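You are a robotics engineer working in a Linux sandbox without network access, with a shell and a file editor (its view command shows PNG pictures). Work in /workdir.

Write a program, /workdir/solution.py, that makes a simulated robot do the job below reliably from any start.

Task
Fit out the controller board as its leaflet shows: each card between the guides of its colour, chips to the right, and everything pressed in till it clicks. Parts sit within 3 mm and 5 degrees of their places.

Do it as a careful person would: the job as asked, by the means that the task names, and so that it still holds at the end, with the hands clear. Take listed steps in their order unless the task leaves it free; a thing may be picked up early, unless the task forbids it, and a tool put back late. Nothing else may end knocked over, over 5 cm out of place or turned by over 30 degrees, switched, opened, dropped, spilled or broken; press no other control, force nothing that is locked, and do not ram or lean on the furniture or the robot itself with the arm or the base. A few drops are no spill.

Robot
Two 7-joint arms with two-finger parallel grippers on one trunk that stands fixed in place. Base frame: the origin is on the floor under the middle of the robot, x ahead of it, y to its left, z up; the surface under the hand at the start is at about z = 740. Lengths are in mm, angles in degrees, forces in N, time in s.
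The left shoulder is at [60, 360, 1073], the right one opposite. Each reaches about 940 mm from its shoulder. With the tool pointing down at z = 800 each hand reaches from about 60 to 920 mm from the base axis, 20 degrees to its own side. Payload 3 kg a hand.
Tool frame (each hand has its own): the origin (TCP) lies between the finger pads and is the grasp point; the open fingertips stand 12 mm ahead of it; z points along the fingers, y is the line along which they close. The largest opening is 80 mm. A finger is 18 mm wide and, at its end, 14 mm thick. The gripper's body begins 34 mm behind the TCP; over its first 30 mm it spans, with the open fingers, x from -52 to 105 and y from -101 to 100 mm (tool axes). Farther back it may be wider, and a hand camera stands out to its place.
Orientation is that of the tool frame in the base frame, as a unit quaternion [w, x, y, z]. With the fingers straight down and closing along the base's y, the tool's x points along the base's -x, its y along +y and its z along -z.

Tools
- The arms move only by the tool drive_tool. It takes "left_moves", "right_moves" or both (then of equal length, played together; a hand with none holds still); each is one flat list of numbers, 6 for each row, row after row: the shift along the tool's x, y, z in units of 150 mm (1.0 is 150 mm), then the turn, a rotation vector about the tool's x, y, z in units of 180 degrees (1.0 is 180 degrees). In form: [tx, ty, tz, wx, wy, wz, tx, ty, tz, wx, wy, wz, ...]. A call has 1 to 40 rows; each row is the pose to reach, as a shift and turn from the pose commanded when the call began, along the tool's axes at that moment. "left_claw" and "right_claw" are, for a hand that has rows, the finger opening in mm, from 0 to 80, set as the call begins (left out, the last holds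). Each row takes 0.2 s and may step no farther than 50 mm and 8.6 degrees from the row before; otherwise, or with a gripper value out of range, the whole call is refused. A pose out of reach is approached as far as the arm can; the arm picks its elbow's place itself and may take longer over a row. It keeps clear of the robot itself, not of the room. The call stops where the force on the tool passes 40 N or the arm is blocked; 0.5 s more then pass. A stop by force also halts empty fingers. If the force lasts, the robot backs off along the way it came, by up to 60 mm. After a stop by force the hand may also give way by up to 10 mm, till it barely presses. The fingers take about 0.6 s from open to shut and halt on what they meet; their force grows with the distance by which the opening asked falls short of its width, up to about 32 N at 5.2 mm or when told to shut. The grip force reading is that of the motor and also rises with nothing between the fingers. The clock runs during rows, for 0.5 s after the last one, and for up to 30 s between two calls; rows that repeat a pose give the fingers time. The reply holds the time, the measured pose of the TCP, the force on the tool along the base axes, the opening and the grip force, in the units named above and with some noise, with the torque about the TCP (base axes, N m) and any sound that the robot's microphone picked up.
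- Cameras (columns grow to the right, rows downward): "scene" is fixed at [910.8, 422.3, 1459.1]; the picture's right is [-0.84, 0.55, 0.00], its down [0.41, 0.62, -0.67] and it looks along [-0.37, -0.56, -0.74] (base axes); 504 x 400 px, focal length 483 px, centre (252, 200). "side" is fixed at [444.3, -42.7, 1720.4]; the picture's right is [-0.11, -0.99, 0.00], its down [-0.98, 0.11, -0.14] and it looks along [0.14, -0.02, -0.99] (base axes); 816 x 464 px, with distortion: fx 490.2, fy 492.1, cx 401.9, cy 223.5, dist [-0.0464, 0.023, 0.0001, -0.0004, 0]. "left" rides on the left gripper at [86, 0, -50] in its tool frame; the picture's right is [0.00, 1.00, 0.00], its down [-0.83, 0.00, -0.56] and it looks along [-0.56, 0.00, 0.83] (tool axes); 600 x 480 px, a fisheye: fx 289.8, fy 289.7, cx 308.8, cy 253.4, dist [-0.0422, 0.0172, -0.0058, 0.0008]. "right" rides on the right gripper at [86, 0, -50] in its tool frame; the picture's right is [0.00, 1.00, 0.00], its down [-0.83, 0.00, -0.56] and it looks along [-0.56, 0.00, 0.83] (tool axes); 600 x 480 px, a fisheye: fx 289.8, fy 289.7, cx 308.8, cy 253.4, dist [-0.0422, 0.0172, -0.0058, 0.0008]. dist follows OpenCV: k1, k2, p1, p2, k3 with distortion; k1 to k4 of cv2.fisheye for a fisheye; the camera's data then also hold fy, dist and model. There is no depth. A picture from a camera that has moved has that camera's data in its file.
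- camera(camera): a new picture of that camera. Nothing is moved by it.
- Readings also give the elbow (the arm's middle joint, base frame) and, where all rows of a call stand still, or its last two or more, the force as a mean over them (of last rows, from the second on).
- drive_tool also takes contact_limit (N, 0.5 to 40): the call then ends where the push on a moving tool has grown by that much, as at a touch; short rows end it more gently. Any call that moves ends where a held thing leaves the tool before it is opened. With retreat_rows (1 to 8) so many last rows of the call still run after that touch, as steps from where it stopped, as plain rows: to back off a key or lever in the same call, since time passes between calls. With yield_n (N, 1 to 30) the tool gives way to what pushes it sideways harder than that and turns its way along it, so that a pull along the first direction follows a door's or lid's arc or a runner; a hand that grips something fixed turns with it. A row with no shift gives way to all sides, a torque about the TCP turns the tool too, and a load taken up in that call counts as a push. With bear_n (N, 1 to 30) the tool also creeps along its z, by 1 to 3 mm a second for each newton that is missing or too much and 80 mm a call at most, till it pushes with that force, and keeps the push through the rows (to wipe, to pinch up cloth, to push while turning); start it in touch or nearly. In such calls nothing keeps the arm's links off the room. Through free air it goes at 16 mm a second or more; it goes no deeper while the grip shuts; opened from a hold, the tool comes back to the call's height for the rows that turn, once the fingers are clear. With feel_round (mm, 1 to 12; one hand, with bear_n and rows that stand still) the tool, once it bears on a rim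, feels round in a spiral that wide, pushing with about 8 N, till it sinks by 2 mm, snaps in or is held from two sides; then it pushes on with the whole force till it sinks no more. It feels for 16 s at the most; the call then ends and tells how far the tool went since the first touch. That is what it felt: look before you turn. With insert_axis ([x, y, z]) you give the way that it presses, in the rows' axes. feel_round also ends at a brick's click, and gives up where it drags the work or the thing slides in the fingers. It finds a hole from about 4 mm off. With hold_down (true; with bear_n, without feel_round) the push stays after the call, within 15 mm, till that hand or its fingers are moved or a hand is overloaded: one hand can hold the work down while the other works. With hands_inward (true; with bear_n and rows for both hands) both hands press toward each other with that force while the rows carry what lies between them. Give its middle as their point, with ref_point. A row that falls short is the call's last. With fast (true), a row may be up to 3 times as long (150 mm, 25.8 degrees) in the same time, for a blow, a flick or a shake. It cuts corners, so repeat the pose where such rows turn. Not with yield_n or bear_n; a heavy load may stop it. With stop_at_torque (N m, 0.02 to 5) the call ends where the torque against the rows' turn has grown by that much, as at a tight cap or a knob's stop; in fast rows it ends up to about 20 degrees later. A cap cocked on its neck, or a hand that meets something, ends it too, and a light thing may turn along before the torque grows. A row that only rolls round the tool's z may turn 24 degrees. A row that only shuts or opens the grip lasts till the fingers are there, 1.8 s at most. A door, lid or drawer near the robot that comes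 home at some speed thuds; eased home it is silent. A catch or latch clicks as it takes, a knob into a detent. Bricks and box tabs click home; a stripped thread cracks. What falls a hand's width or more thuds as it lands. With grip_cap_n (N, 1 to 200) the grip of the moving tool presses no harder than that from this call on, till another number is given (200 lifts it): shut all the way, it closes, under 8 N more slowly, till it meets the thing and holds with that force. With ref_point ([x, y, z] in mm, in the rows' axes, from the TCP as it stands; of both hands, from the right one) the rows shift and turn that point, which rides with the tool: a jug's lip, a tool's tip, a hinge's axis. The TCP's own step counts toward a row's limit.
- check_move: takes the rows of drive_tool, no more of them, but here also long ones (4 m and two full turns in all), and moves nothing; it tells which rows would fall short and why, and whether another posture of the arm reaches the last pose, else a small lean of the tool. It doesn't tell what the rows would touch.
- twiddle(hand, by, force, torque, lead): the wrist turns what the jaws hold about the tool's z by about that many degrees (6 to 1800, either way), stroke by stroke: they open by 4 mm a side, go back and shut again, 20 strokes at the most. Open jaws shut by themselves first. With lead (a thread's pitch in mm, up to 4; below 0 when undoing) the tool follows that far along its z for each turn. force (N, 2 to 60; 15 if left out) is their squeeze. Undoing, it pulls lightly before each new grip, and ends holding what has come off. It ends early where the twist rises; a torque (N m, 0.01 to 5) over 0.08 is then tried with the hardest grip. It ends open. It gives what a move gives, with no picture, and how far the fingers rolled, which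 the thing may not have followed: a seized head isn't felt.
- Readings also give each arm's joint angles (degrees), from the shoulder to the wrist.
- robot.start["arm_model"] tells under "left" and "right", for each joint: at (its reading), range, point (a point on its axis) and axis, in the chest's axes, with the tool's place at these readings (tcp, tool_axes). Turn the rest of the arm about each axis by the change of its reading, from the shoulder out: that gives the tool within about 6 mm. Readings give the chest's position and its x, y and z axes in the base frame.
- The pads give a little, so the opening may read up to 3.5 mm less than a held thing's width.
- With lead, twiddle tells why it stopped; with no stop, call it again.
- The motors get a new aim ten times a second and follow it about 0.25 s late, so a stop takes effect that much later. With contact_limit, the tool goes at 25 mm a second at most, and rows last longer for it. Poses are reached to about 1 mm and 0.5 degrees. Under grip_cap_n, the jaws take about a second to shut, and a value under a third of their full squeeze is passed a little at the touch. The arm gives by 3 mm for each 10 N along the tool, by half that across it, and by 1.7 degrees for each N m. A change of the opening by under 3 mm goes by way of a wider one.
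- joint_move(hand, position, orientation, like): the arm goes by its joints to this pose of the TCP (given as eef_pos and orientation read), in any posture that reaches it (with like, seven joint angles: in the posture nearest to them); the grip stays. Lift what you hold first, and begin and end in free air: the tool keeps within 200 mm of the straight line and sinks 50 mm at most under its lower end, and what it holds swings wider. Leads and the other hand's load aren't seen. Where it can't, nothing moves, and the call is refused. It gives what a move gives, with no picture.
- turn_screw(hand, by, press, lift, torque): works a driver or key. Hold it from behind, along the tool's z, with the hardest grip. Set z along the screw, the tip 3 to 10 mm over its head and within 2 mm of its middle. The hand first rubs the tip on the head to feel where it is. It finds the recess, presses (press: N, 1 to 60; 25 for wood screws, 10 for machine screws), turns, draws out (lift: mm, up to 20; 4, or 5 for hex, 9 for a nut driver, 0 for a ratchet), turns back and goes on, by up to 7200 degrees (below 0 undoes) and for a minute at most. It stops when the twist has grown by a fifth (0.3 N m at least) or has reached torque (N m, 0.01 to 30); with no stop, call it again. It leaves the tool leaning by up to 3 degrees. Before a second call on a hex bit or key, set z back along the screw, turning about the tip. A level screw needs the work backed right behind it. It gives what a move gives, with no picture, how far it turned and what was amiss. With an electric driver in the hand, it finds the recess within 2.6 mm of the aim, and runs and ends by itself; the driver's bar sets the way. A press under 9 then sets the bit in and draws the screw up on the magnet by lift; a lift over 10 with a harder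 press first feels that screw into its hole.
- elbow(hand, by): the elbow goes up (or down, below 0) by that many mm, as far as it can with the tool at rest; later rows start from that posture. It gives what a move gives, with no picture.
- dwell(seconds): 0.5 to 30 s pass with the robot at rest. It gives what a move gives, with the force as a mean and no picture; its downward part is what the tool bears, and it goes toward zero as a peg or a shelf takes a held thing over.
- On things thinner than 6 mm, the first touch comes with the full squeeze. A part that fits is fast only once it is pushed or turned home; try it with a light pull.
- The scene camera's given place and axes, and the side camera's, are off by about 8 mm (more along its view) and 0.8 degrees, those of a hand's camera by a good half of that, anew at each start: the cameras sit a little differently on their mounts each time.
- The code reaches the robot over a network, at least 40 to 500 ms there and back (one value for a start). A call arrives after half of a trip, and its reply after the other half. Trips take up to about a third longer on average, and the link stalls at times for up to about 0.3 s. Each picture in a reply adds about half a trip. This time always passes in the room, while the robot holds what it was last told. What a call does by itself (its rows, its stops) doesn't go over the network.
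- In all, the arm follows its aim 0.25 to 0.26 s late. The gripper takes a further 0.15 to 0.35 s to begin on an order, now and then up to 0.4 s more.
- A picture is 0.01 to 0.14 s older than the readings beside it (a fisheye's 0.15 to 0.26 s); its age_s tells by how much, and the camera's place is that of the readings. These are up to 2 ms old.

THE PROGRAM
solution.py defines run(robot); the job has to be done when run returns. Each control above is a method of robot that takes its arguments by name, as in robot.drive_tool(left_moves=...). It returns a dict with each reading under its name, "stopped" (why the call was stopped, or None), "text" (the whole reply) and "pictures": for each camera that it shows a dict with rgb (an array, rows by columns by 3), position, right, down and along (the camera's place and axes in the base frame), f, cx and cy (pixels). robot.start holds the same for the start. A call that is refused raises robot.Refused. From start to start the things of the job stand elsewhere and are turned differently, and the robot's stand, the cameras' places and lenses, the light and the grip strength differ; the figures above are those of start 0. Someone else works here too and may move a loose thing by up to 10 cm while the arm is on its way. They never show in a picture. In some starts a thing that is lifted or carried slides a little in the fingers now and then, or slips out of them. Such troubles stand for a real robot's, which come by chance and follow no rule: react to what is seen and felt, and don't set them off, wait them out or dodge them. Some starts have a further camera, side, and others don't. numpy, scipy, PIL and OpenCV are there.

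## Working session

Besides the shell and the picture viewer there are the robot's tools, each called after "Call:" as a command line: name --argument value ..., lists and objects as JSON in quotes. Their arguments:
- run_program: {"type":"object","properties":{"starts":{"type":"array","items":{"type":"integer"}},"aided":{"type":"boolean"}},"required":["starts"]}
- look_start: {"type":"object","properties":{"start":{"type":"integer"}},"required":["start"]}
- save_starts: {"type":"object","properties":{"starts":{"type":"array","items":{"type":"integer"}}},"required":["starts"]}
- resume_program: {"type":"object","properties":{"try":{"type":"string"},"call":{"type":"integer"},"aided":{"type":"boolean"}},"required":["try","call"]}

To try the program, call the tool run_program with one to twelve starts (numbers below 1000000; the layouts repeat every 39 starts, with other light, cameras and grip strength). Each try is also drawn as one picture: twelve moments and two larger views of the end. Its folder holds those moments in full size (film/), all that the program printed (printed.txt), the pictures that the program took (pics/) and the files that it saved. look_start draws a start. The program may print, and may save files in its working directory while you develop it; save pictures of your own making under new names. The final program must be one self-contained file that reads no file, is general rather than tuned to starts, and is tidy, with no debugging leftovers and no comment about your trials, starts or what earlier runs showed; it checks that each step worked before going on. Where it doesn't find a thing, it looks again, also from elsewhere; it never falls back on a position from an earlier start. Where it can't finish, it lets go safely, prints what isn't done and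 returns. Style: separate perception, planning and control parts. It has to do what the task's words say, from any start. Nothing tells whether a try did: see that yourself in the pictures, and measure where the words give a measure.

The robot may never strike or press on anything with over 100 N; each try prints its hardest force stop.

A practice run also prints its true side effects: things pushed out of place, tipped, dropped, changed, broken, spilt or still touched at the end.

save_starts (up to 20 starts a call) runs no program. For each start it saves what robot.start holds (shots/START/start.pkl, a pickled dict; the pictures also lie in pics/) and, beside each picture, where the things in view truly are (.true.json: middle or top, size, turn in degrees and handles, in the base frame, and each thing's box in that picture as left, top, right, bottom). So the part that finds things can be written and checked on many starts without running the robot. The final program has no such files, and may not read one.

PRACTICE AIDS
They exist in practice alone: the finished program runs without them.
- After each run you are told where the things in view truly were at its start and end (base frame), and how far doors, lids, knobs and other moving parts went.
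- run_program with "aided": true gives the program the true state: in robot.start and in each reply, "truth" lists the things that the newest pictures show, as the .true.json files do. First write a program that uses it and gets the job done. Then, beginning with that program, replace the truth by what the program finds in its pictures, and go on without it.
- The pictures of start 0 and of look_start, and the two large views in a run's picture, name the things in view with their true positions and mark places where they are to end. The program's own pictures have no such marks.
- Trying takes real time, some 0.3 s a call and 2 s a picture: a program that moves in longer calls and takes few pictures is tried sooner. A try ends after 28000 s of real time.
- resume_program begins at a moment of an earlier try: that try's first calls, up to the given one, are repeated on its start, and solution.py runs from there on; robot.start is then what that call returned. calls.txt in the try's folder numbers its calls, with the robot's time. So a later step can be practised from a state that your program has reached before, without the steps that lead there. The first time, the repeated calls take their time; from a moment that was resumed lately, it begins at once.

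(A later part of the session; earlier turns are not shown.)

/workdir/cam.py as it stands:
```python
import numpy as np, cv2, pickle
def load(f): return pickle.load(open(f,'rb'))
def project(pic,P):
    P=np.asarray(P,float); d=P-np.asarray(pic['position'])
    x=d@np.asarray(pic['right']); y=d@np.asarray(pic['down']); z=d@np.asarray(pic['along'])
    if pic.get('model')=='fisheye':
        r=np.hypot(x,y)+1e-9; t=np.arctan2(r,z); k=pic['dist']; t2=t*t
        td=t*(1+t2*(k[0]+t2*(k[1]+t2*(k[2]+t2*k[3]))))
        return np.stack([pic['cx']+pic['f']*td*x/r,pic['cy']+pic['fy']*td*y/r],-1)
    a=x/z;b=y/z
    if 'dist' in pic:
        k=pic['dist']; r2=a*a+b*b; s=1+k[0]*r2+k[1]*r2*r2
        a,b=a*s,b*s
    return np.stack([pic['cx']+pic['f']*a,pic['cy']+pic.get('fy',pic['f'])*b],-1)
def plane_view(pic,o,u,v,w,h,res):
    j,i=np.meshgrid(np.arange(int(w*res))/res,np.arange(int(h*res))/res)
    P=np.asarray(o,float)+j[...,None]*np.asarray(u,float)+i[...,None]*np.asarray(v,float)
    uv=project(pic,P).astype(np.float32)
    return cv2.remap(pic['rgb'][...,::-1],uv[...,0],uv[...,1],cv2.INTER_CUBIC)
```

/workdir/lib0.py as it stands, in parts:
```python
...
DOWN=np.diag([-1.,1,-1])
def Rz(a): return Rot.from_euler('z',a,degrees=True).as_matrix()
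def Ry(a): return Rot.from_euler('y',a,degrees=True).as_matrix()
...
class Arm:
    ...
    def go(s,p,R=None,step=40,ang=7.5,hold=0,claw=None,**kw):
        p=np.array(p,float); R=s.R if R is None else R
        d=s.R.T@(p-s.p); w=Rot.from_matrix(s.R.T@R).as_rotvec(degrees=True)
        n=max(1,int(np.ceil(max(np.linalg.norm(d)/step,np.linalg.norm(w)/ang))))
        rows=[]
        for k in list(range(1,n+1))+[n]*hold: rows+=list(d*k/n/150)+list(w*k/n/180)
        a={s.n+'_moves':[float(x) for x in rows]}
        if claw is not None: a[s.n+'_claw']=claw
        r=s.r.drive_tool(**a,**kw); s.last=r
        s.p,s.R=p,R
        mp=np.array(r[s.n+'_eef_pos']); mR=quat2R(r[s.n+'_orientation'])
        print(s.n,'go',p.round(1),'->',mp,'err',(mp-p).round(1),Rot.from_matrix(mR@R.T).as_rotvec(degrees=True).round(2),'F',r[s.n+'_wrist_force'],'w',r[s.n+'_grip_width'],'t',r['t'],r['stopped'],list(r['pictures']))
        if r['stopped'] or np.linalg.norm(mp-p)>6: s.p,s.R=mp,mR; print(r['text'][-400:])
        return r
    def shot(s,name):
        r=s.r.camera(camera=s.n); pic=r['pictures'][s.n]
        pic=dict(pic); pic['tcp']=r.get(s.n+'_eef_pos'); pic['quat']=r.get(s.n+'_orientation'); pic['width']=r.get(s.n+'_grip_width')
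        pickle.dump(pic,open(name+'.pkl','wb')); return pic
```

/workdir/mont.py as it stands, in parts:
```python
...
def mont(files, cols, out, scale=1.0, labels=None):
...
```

View /workdir/v/a.png

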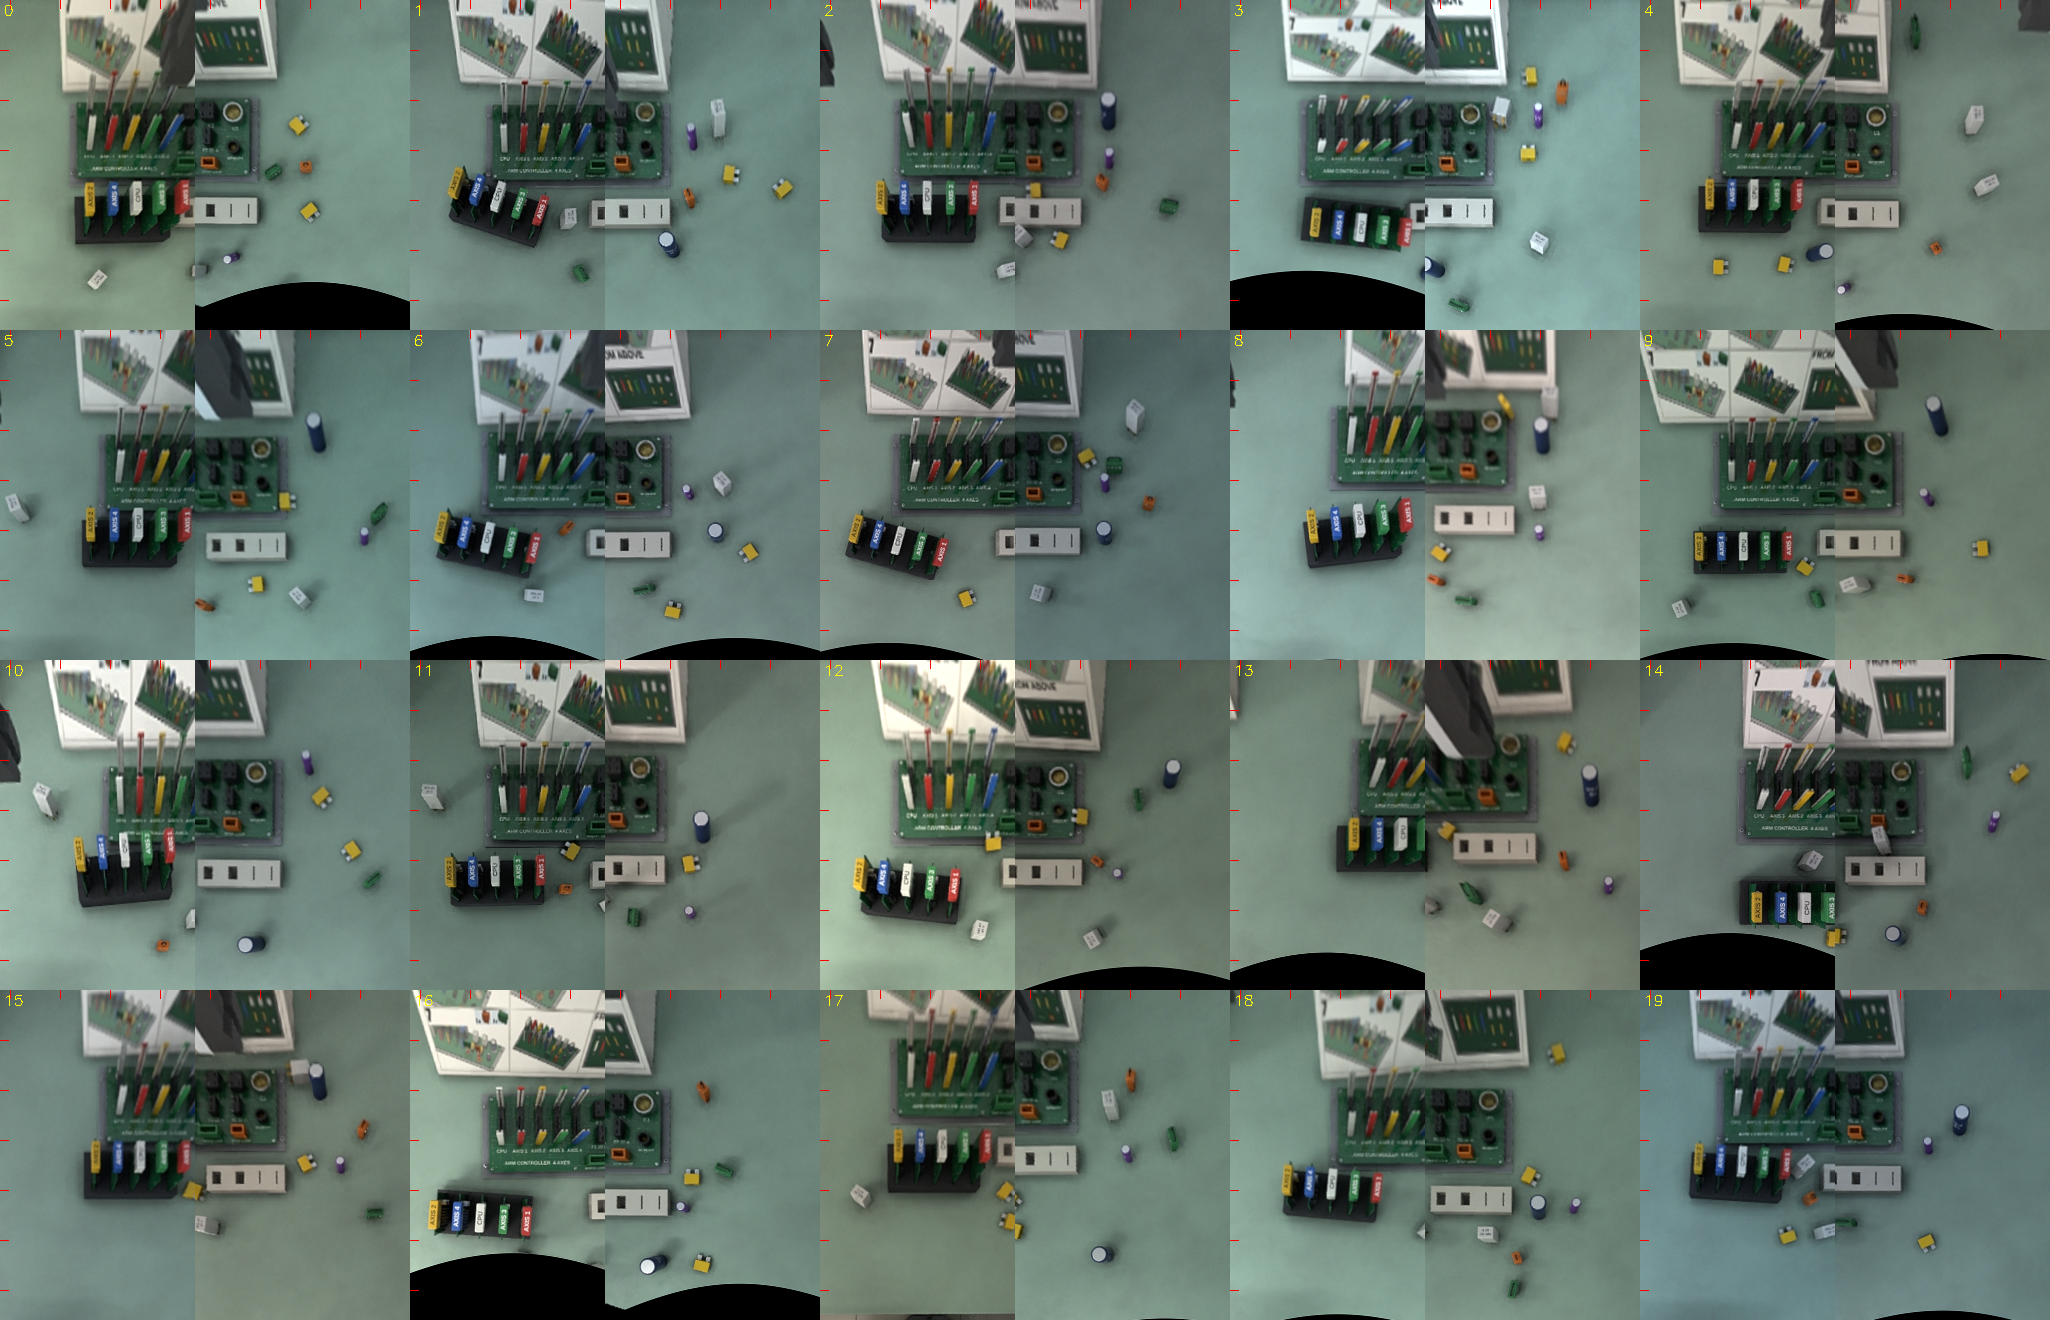

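View /workdir/v/b.png

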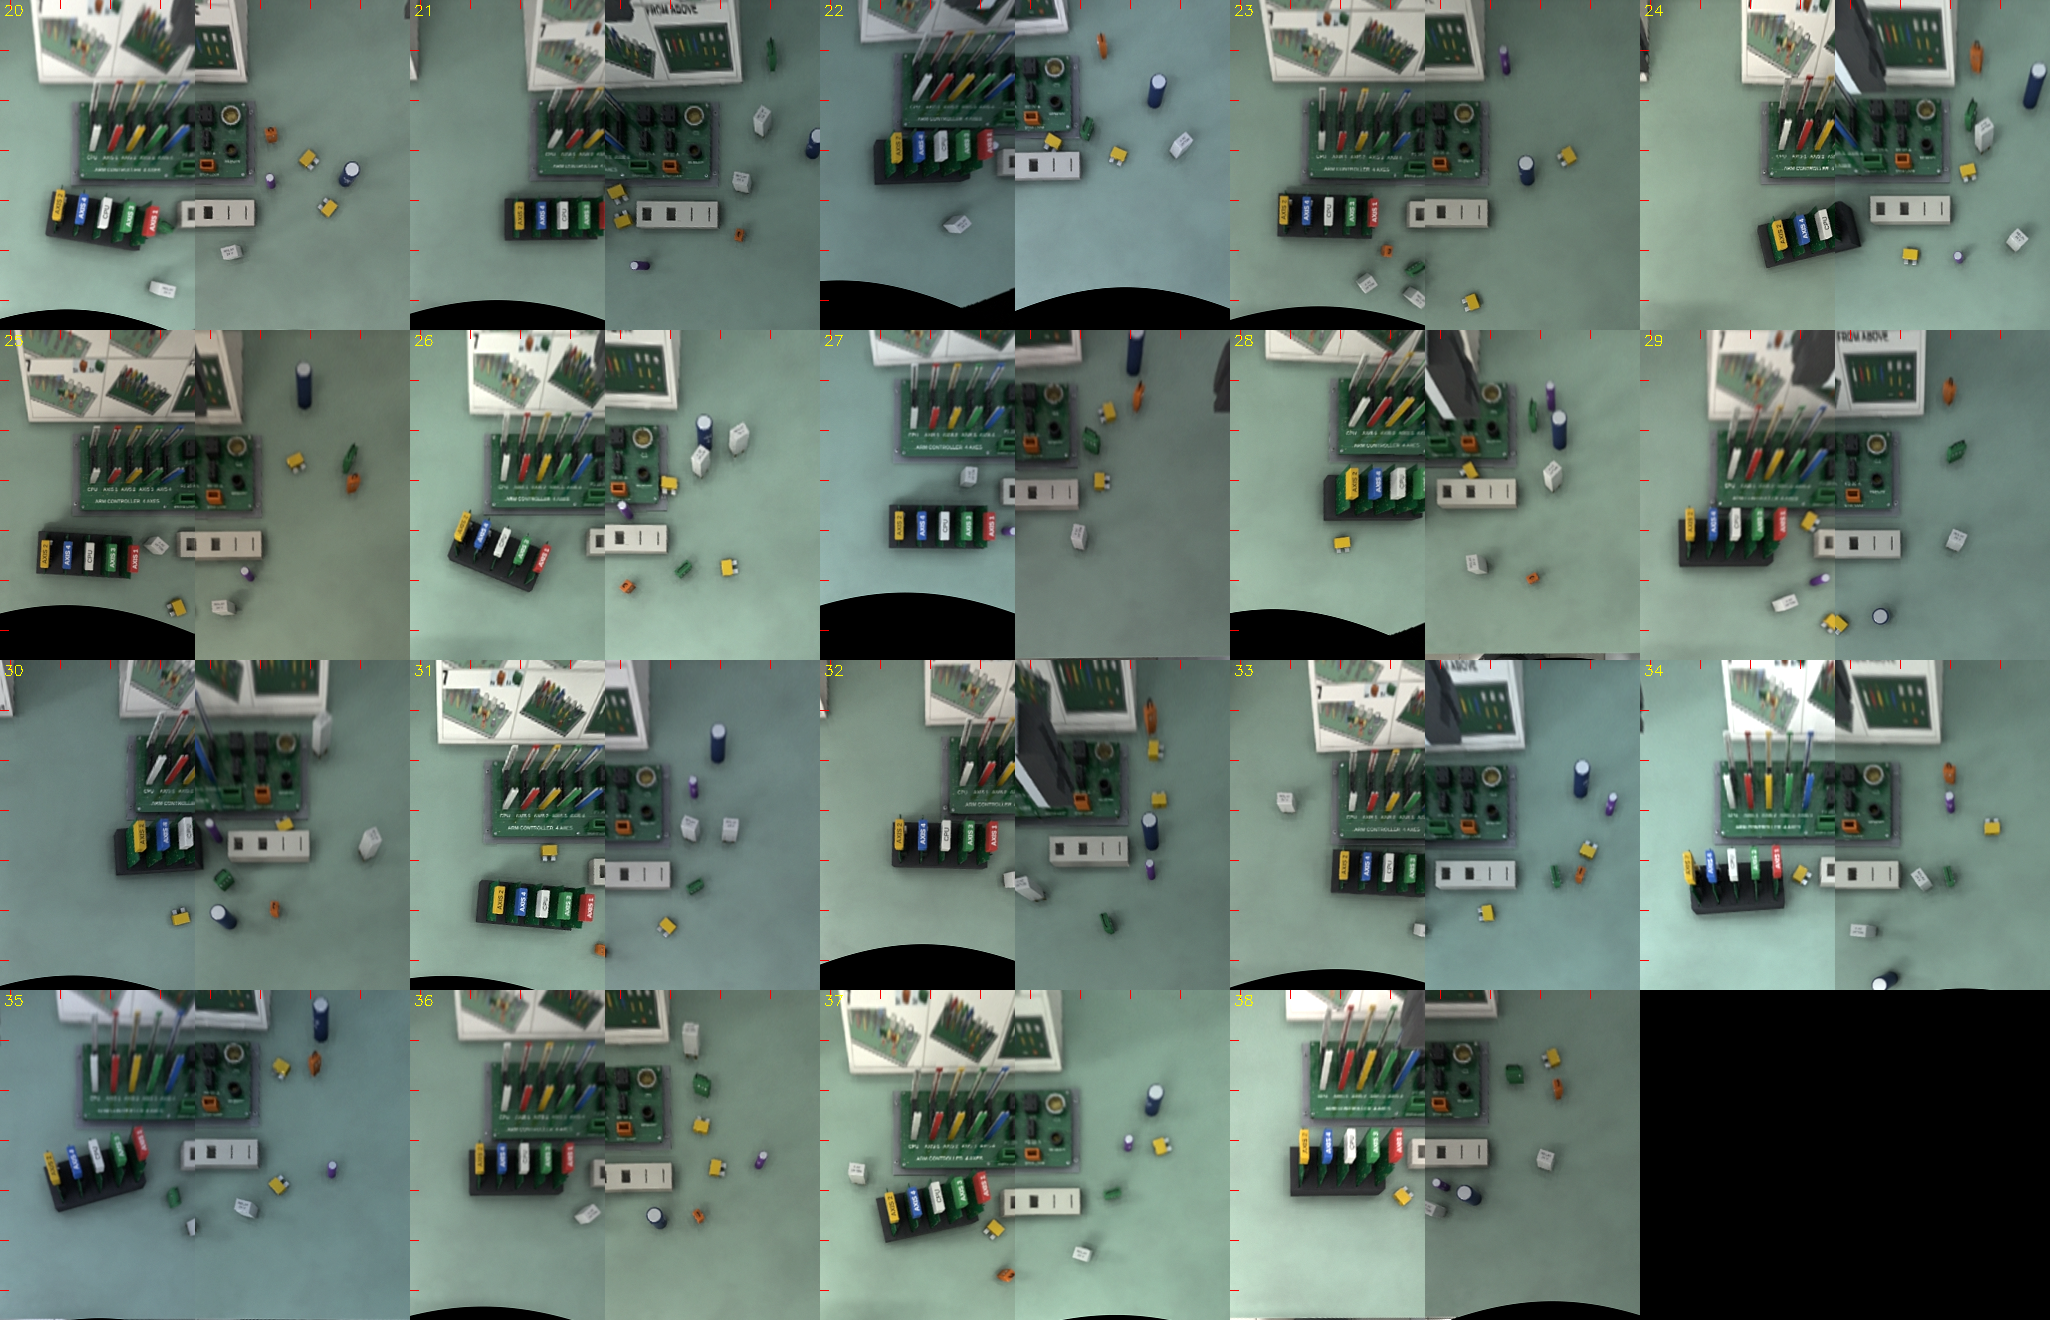

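```bash
cd /workdir; sed -i "s/print(r\['text'\]\[-400:\])/print([l for l in r['text'].split('\\\\n') if not any(l.startswith(x) for x in ('left_','right_','chest','t:'))])/" lib0.py; cat > solution.py <<'E'
import sys; sys.path.insert(0,'/workdir')
from lib0 import *
def run(robot):
    L=Arm(robot,'left'); A=Arm(robot,'right')
    x=np.array([0,.56,-.83]); z=np.array([0,-.83,-.56]); x/=np.linalg.norm(x); z/=np.linalg.norm(z)
    R=np.stack([x,np.cross(z,x),z],1)
    L.go([520,200,1090],Rz(90)@DOWN)
    p=np.array([520,130,990])-R@np.array([86,0,-50.])
    L.go(p,R,hold=1,claw=80)
    k=0
    for yaw,claw in ((0,80),(90,80),(90,20),(-90,0)):
        A.go([520,-120,950],Rz(yaw)@DOWN,hold=3,claw=claw); r=L.shot(f'grip{k}'); 
        r2=A.shot(f'self{k}'); k+=1
    L.go([520,300,1090],Rz(90)@DOWN)
    A.go([520,-200,900],DOWN,hold=1)
    for i in range(3):
        r=robot.dwell(seconds=0.5); print(r['right_eef_pos'],r['right_orientation'],r['right_wrist_force'])
    for d in ([1,0,0],[1,0,0],[0.3,0,0],[0.3,0,0],[-0.3,0,0],[-0.3,0,0],[-1,0,0],[-1,0,0],[0,1,0],[0,1,0],[0,-1,0],[0,-1,0],[0,0,1],[0,0,-1],[0,0,-10],[0,0,10],[0,0,0],[0,0,0],[20,0,0],[-20,0,0],[0,0,0],[0,50,0],[0,-50,0],[0,0,0]):
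        A.go(A.p+d,hold=0)
E
```

```text
(no output)
```

Call:
run_program --starts '[0]'

```text
start 0: the program ran to its end; ended at 55 s after 43 calls; force stops 0; side effects: none; picture: runs/006_start0/film.png
truly, at the start (base frame, mm): white circuit card middle [558.0, 73.0, 787.0], turned -89.0 degrees; red circuit card middle [560.0, -1.0, 787.0], turned -89.0 degrees; yellow circuit card middle [556.0, 143.0, 787.0], turned -89.0 degrees; green circuit card middle [559.0, 35.0, 787.0], turned -89.0 degrees; blue circuit card middle [557.0, 107.0, 787.0], turned -89.0 degrees; relay middle [457.0, -83.0, 762.0], turned -4.0 degrees; blade fuse middle [749.0, -277.0, 744.0], turned 133.0 degrees; relay middle [438.0, 124.0, 762.0], turned 49.0 degrees; blade fuse middle [573.0, -301.0, 744.0], turned 40.0 degrees; green loop plug middle [649.0, -228.0, 759.0], turned -56.0 degrees; orange loop plug middle [659.0, -291.0, 759.0], turned -84.0 degrees; capacitor middle [403.0, -237.0, 763.0], turned 34.0 degrees; memory cell middle [483.0, -150.0, 757.0], turned 23.0 degrees; card stand middle [558.0, 75.0, 753.0], turned -89.0 degrees; parts block middle [575.0, -118.0, 747.0], turned -90.0 degrees
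truly, at the end (base frame, mm): white circuit card middle [558.0, 73.0, 787.0], turned -89.0 degrees; red circuit card middle [560.0, -1.0, 787.0], turned -89.0 degrees; yellow circuit card middle [556.0, 143.0, 787.0], turned -89.0 degrees; green circuit card middle [559.0, 35.0, 787.0], turned -89.0 degrees; blue circuit card middle [557.0, 107.0, 787.0], turned -89.0 degrees; relay middle [457.0, -83.0, 762.0], turned -4.0 degrees; blade fuse middle [749.0, -277.0, 744.0], turned 133.0 degrees; relay middle [438.0, 124.0, 762.0], turned 49.0 degrees; blade fuse middle [573.0, -301.0, 744.0], turned 40.0 degrees; green loop plug middle [649.0, -228.0, 759.0], turned -56.0 degrees; orange loop plug middle [659.0, -291.0, 759.0], turned -84.0 degrees; capacitor middle [403.0, -237.0, 763.0], turned 34.0 degrees; memory cell middle [483.0, -150.0, 757.0], turned 23.0 degrees; parts block middle [575.0, -118.0, 747.0], turned -90.0 degrees; card stand middle [558.0, 75.0, 753.0], turned -89.0 degrees; force sensor middle [585.0, 525.0, 752.0], turned -90.0 degrees
 -0.2 -0.1] [0.23 0.   0.11] F [-0.7, 0.0, 0.7] w 0.0 t 40.2 None []
right go [ 521. -200.  900.] -> [ 521.  -200.4  900.1] err [ 0.  -0.4  0.1] [ 0.23 -0.11  0.11] F [-0.2, 0.0, 0.7] w 0.0 t 41.0 None []
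right go [ 520. -200.  900.] -> [ 519.7 -200.6  900.1] err [-0.3 -0.6  0.1] [ 0.23 -0.11  0.11] F [0.3, -0.7, 0.1] w 0.0 t 41.7 None []
right go [ 520. -199.  900.] -> [ 519.8 -198.7  900.1] err [-0.2  0.3  0.1] [0.23 0.   0.11] F [-0.2, 0.2, -0.1] w 0.0 t 42.5 None []
right go [ 520. -198.  900.] -> [ 519.4 -197.6  900.1] err [-0.6  0.4  0.1] [ 0.23 -0.11  0.11] F [-0.4, -0.4, 0.5] w 0.0 t 43.3 None []
right go [ 520. -199.  900.] -> [ 519.5 -198.3  900.4] err [-0.5  0.7  0.4] [0.23 0.   0.  ] F [0.7, 0.0, -1.0] w 0.0 t 44.0 None []
right go [ 520. -200.  900.] -> [ 520.  -199.9  900.2] err [0.  0.1 0.2] [0.23 0.   0.  ] F [0.6, 0.2, -0.6] w 0.0 t 44.8 None []
right go [ 520. -200.  901.] -> [ 519.4 -200.4  901.3] err [-0.6 -0.4  0.3] [ 0.23 -0.11  0.  ] F [-0.1, 0.8, 0.2] w 0.0 t 45.6 None []
right go [ 520. -200.  900.] -> [ 519.7 -199.9  899.8] err [-0.3  0.1 -0.2] [ 0.23 -0.11  0.11] F [-0.1, -0.2, -0.1] w 0.0 t 46.3 None []
right go [ 520. -200.  890.] -> [ 519.7 -200.   889.4] err [-0.3  0.  -0.6] [0.23 0.   0.11] F [0.4, 0.2, -0.4] w 0.0 t 47.1 None []
right go [ 520. -200.  900.] -> [ 519.5 -200.1  900.2] err [-0.5 -0.1  0.2] [ 0.34 -0.11  0.  ] F [-0.1, -1.0, 0.1] w 0.0 t 47.9 None []
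right go [ 520. -200.  900.] -> [ 519.5 -200.1  900.1] err [-0.5 -0.1  0.1] [0.23 0.   0.11] F [-0.9, 0.1, -0.6] w 0.0 t 48.7 None []
right go [ 520. -200.  900.] -> [ 519.4 -200.1  900.1] err [-0.6 -0.1  0.1] [0.23 0.   0.11] F [0.0, -0.4, -0.6] w 0.0 t 49.4 None []
right go [ 540. -200.  900.] -> [ 539.4 -200.6  899.9] err [-0.6 -0.6 -0.1] [0.23 0.11 0.11] F [0.2, 0.2, 0.3] w 0.0 t 50.2 None []
right go [ 520. -200.  900.] -> [ 519.6 -200.3  899.6] err [-0.4 -0.3 -0.4] [ 0.   -0.11  0.  ] F [-0.5, -0.8, 0.7] w 0.0 t 51.0 None []
right go [ 520. -200.  900.] -> [ 519.2 -200.6  899.9] err [-0.8 -0.6 -0.1] [-0.11  0.    0.  ] F [-0.7, 0.4, 0.5] w 0.0 t 51.8 None []
right go [ 520. -150.  900.] -> [ 519.5 -150.3  899.2] err [-0.5 -0.3 -0.8] [-0.23  0.11  0.  ] F [-0.3, -0.6, -0.3] w 0.0 t 52.7 None []
right go [ 520. -200.  900.] -> [ 520.2 -199.5  899.6] err [ 0.2  0.5 -0.4] [0.   0.   0.11] F [0.2, -0.1, 0.1] w 0.0 t 53.7 None []
right go [ 520. -200.  900.] -> [ 520.3 -199.9  899.6] err [ 0.3  0.1 -0.4] [-0.11  0.    0.  ] F [-0.7, -0.5, 0.3] w 0.0 t 54.5 None []
```

```bash
cd /workdir; head -22 runs/006_start0/printed.txt | cut -c1-200; python3 -c "
from cam import *; from mont import *
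P=[load(f'runs/006_start0/grip{k}.pkl') for k in range(4)]
mont([p['rgb'][...,::-1] for p in P],2,'v/a.png',1.6,[0,1,2,3])
"
```

```text
left go [ 520.  200. 1090.] -> [ 519.7  200.2 1089.8] err [-0.3  0.2 -0.2] [ 0.16 -0.    0.16] F [-0.7, -0.2, -0.7] w 80.0 t 3.0 None []
left go [ 520.    40.5 1033.3] -> [ 520.1   40.9 1032.1] err [ 0.1  0.4 -1.2] [ 0.18  0.07 -0.22] F [0.9, 0.0, 0.5] w 80.0 t 8.5 None []
right go [ 520. -120.  950.] -> [ 519.9 -119.1  950. ] err [-0.1  0.9  0. ] [0.   0.   0.11] F [0.4, 0.0, 0.3] w 80.2 t 10.9 None []
right go [ 520. -120.  950.] -> [ 520.3 -119.8  950. ] err [0.3 0.2 0. ] [-0.08  0.24 -0.16] F [-0.2, -0.1, 0.5] w 80.2 t 14.8 None []
right go [ 520. -120.  950.] -> [ 520.3 -119.8  950. ] err [0.3 0.2 0. ] [-0.08  0.24 -0.16] F [-0.1, -0.5, -0.7] w 19.9 t 17.0 None []
right go [ 520. -120.  950.] -> [ 520.2 -120.1  950.3] err [ 0.2 -0.1  0.3] [-0.16 -0.    0.16] F [0.0, 0.4, 0.3] w 0.0 t 23.2 None []
left go [ 520.  300. 1090.] -> [ 519.8  299.3 1090.4] err [-0.2 -0.7  0.4] [ 0.08 -0.08  0.  ] F [-0.6, 0.7, 1.6] w 80.0 t 28.8 None []
right go [ 520. -200.  900.] -> [ 520.  -200.7  900. ] err [ 0.  -0.7  0. ] [0.23 0.   0.11] F [-0.3, 0.2, 0.4] w 0.0 t 32.0 None []
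[520.0, -200.6, 900.1] [0.0, -0.001, 1.0, 0.002] [0.2, -0.8, -0.6]
[520.0, -200.6, 900.0] [0.0, -0.001, 1.0, 0.002] [-1.1, 0.8, 0.3]
[520.0, -200.5, 900.1] [0.0, 0.0, 1.0, 0.002] [-0.3, -0.8, -0.4]
right go [ 521. -200.  900.] -> [ 521.3 -200.4  900.2] err [ 0.3 -0.4  0.2] [ 0.23 -0.11  0.11] F [0.2, 0.3, -0.5] w 0.0 t 36.3 None []
right go [ 522. -200.  900.] -> [ 522.  -200.9  900. ] err [ 0.  -0.9  0. ] [0.23 0.   0.11] F [-0.7, -0.5, -0.9] w 0.0 t 37.1 None []
right go [ 522.3 -200.   900. ] -> [ 521.9 -200.9  899.9] err [-0.4 -0.9 -0.1] [0.23 0.   0.11] F [0.6, 0.5, 0.0] w 0.0 t 37.9 None []
right go [ 522.6 -200.   900. ] -> [ 522.6 -200.1  899.9] err [ 0.  -0.1 -0.1] [0.23 0.   0.11] F [0.4, 0.1, 0.6] w 0.0 t 38.6 None []
right go [ 522.3 -200.   900. ] -> [ 522.6 -200.2  899.9] err [ 0.3 -0.2 -0.1] [0.23 0.   0.11] F [-0.8, 0.2, 0.9] w 0.0 t 39.4 None []
right go [ 522. -200.  900.] -> [ 522.6 -200.2  899.9] err [ 0.6 -0.2 -0.1] [0.23 0.   0.11] F [-0.7, 0.0, 0.7] w 0.0 t 40.2 None []
right go [ 521. -200.  900.] -> [ 521.  -200.4  900.1] err [ 0.  -0.4  0.1] [ 0.23 -0.11  0.11] F [-0.2, 0.0, 0.7] w 0.0 t 41.0 None []
right go [ 520. -200.  900.] -> [ 519.7 -200.6  900.1] err [-0.3 -0.6  0.1] [ 0.23 -0.11  0.11] F [0.3, -0.7, 0.1] w 0.0 t 41.7 None []
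right go [ 520. -199.  900.] -> [ 519.8 -198.7  900.1] err [-0.2  0.3  0.1] [0.23 0.   0.11] F [-0.2, 0.2, -0.1] w 0.0 t 42.5 None []
right go [ 520. -198.  900.] -> [ 519.4 -197.6  900.1] err [-0.6  0.4  0.1] [ 0.23 -0.11  0.11] F [-0.4, -0.4, 0.5] w 0.0 t 43.3 None []
right go [ 520. -199.  900.] -> [ 519.5 -198.3  900.4] err [-0.5  0.7  0.4] [0.23 0.   0.  ] F [0.7, 0.0, -1.0] w 0.0 t 44.0 None []
```

View /workdir/v/a.png

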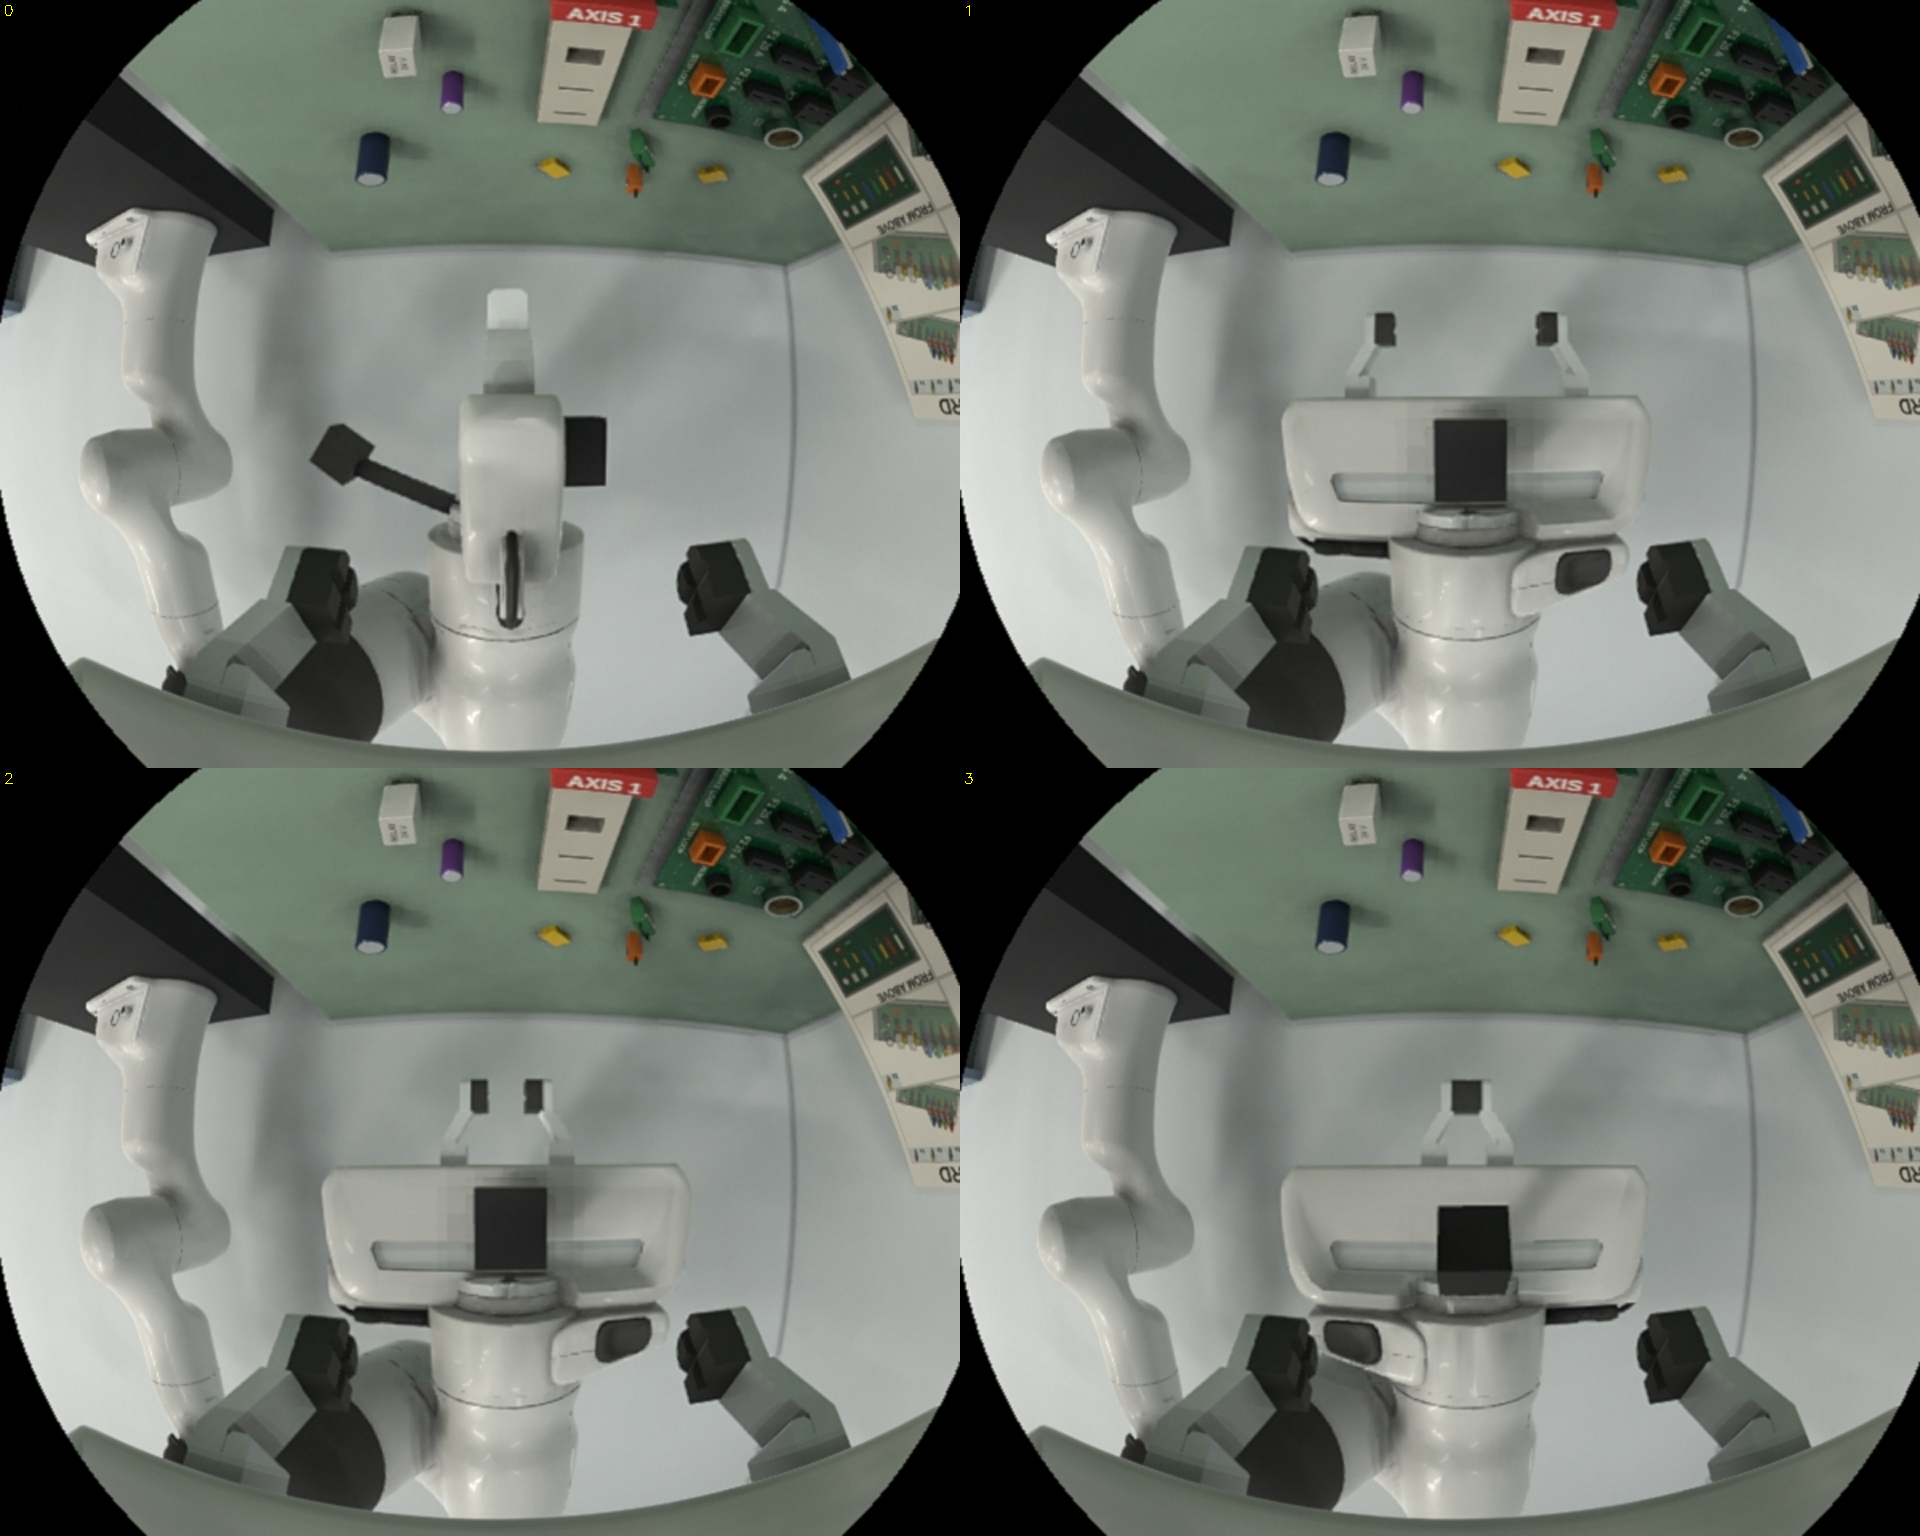

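```bash
cd /workdir; python3 -c "
from cam import *; from mont import *
def grid(a,x0,z0,res,sx=1):
    for x in range(-120,130,10):
        c=int((x-x0)*res*sx); cv2.line(a,(c,0),(c,a.shape[0]),(0,0,255) if x%50==0 else (0,160,160),1) if x%50==0 else cv2.line(a,(c,0),(c,10),(0,255,255))
    for z in range(-200,30,10):
        c=int((z-z0)*res); cv2.line(a,(0,c),(a.shape[1],c),(0,0,255),1) if z%50==0 else cv2.line(a,(0,c),(10,c),(0,255,255))
    return a
t=np.array([520,-120,950.])
p=load('runs/006_start0/grip0.pkl'); res=4
a=grid(plane_view(p,t+[120,0,150],[-1,0,0],[0,0,-1],240,175,res),-120,-150,res)
p=load('runs/006_start0/grip2.pkl')
b=grid(plane_view(p,t+[120,10,150],[-1,0,0],[0,0,-1],240,175,res),-120,-150,res)
mont([a,b],2,'v/a.png')
"
```

```text
(no output)
```

View /workdir/v/a.png

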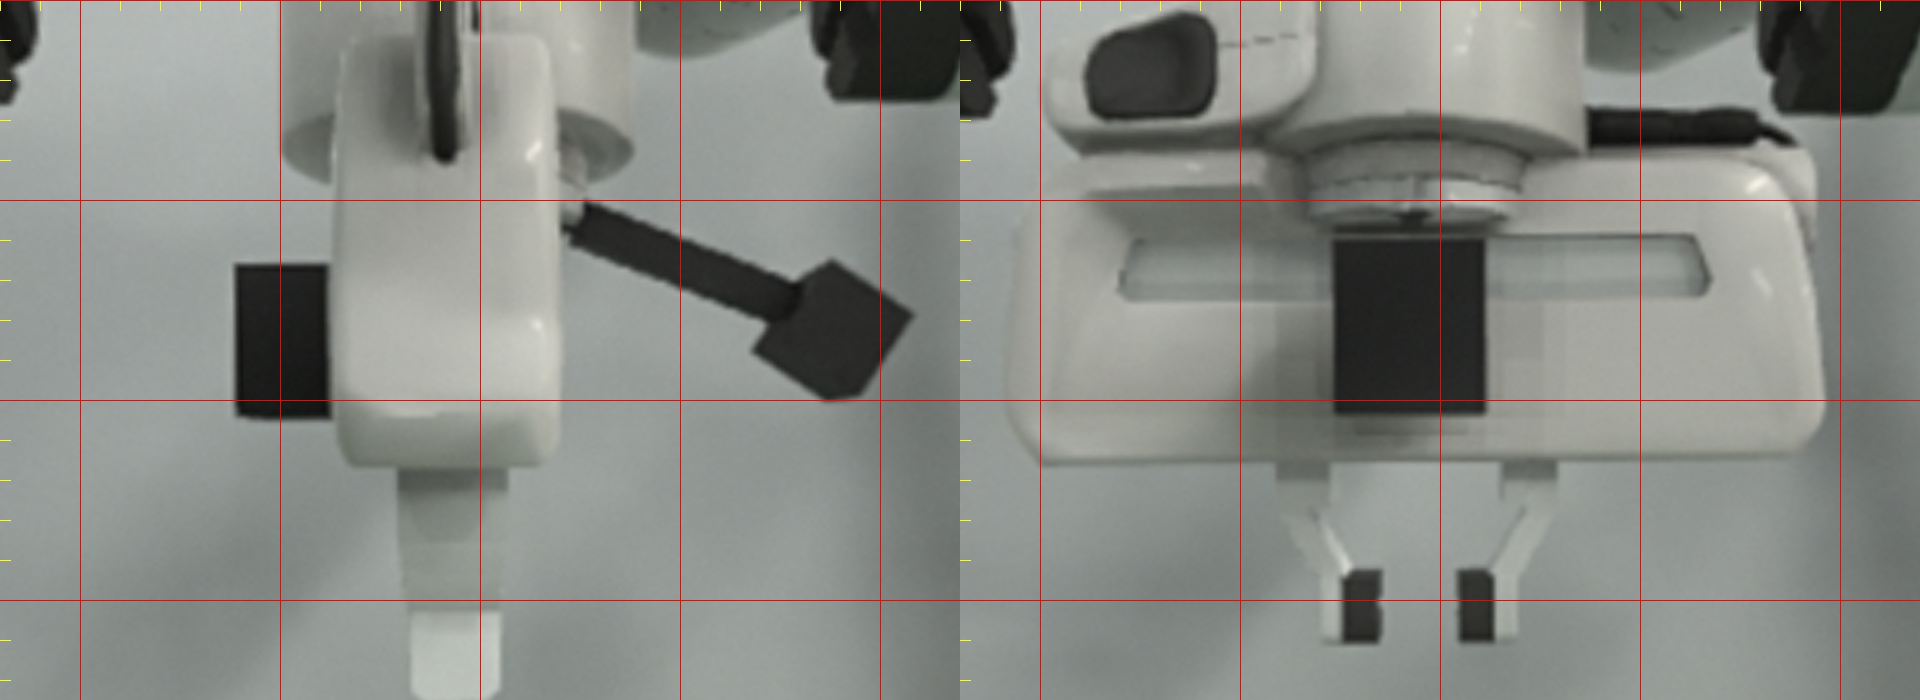

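```bash
cd /workdir; cat >> lib0.py <<'E'
def look_pose(T,dist,yaw,pitch):
    """camera axis through T; tool = Rz(yaw) Ry(pitch) DOWN ; pitch 34 = looking straight down"""
    R=Rz(yaw)@Ry(pitch)@DOWN
    al=R@np.array([-.5617,0,.8274])
    return np.array(T,float)-dist*al-R@np.array([86,0,-50.]),R
class Arm2(Arm):
    """keeps yaw/pitch so that long turns go the right way round"""
    def __init__(s,*a):
        super().__init__(*a); s.yaw=0; s.pitch=0; s.log=[]
    def to(s,p,yaw,pitch,**kw):
        p=np.array(p,float); n=int(abs(yaw-s.yaw)//150)+1; p0=s.p.copy(); y0,t0=s.yaw,s.pitch
        for k in range(1,n+1):
            r=s.go(p0+(p-p0)*k/n,Rz(y0+(yaw-y0)*k/n)@Ry(t0+(pitch-t0)*k/n)@DOWN,**kw)
            s.log.append({k:v for k,v in r.items() if k not in('pictures',)})
        s.yaw,s.pitch=yaw,pitch
        return r
    def view(s,name,T,dist,yaw,pitch,safe=870):
        p,R=look_pose(T,dist,yaw,pitch)
        if min(s.p[2],p[2])<safe:
            s.to([*s.p[:2],max(safe,s.p[2])],s.yaw,s.pitch); s.to([*p[:2],max(safe,p[2])],yaw,pitch)
        s.to(p,yaw,pitch,hold=2); return s.shot(name)
E
cat > solution.py <<'E'
import sys; sys.path.insert(0,'/workdir')
from lib0 import *
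def run(robot):
    L=Arm2(robot,'left'); A=Arm2(robot,'right')
    L.to([420,450,1080],0,0)
    k=0
    for T,d,yaw,pitch in [((715,-100,748),250,0,0),((715,-100,748),190,0,10),((690,-130,748),160,0,22),((715,-130,748),170,-50,10),((715,-130,748),170,-90,0),((715,-110,748),200,45,15),
        ((715,-110,748),200,90,20),((715,-130,748),160,90,34),((715,-100,748),200,135,34),((715,-100,748),160,180,34),((745,-80,748),160,180,34),((690,-130,748),160,180,34),((745,-140,748),160,180,34),((720,-30,748),180,180,34),((715,-100,748),230,180,20),((715,-100,748),260,180,34),
        ((575,-118,748),160,180,34),((575,-118,748),160,90,10),((575,-118,748),160,0,10)]:
        A.view(f'R{k}',T,d,yaw,pitch); k+=1
    k=0
    for T in [(457,-83,760),(573,-301,745),(649,-228,760),(659,-291,760),(403,-237,763),(483,-150,757)]:
        for d,yaw,pitch in ((150,0,30),(150,0,-15),(150,90,-15)):
            A.view(f'P{k}',T,d,yaw,pitch,safe=850); k+=1
    A.to([A.p[0],A.p[1],950],0,0); A.to([420,-450,1080],0,0)
    k=0
    for T,d,yaw,pitch in [((715,70,748),250,0,0),((715,70,748),220,0,10),((715,70,748),220,50,10),((715,70,748),220,-45,15),((715,70,748),220,-90,10),((715,70,748),220,-135,30),((730,100,748),190,-180,34),((730,40,748),190,-180,34),((715,70,748),260,-180,20),
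        ((558,75,790),190,-180,34),((558,75,790),190,-90,0),((558,75,790),190,0,10),((558,75,790),190,90,0)]:
        L.view(f'L{k}',T,d,yaw,pitch); k+=1
    pickle.dump((robot.start['arm_model'],L.log,A.log),open('log.pkl','wb'))
E
```

```text
(no output)
```

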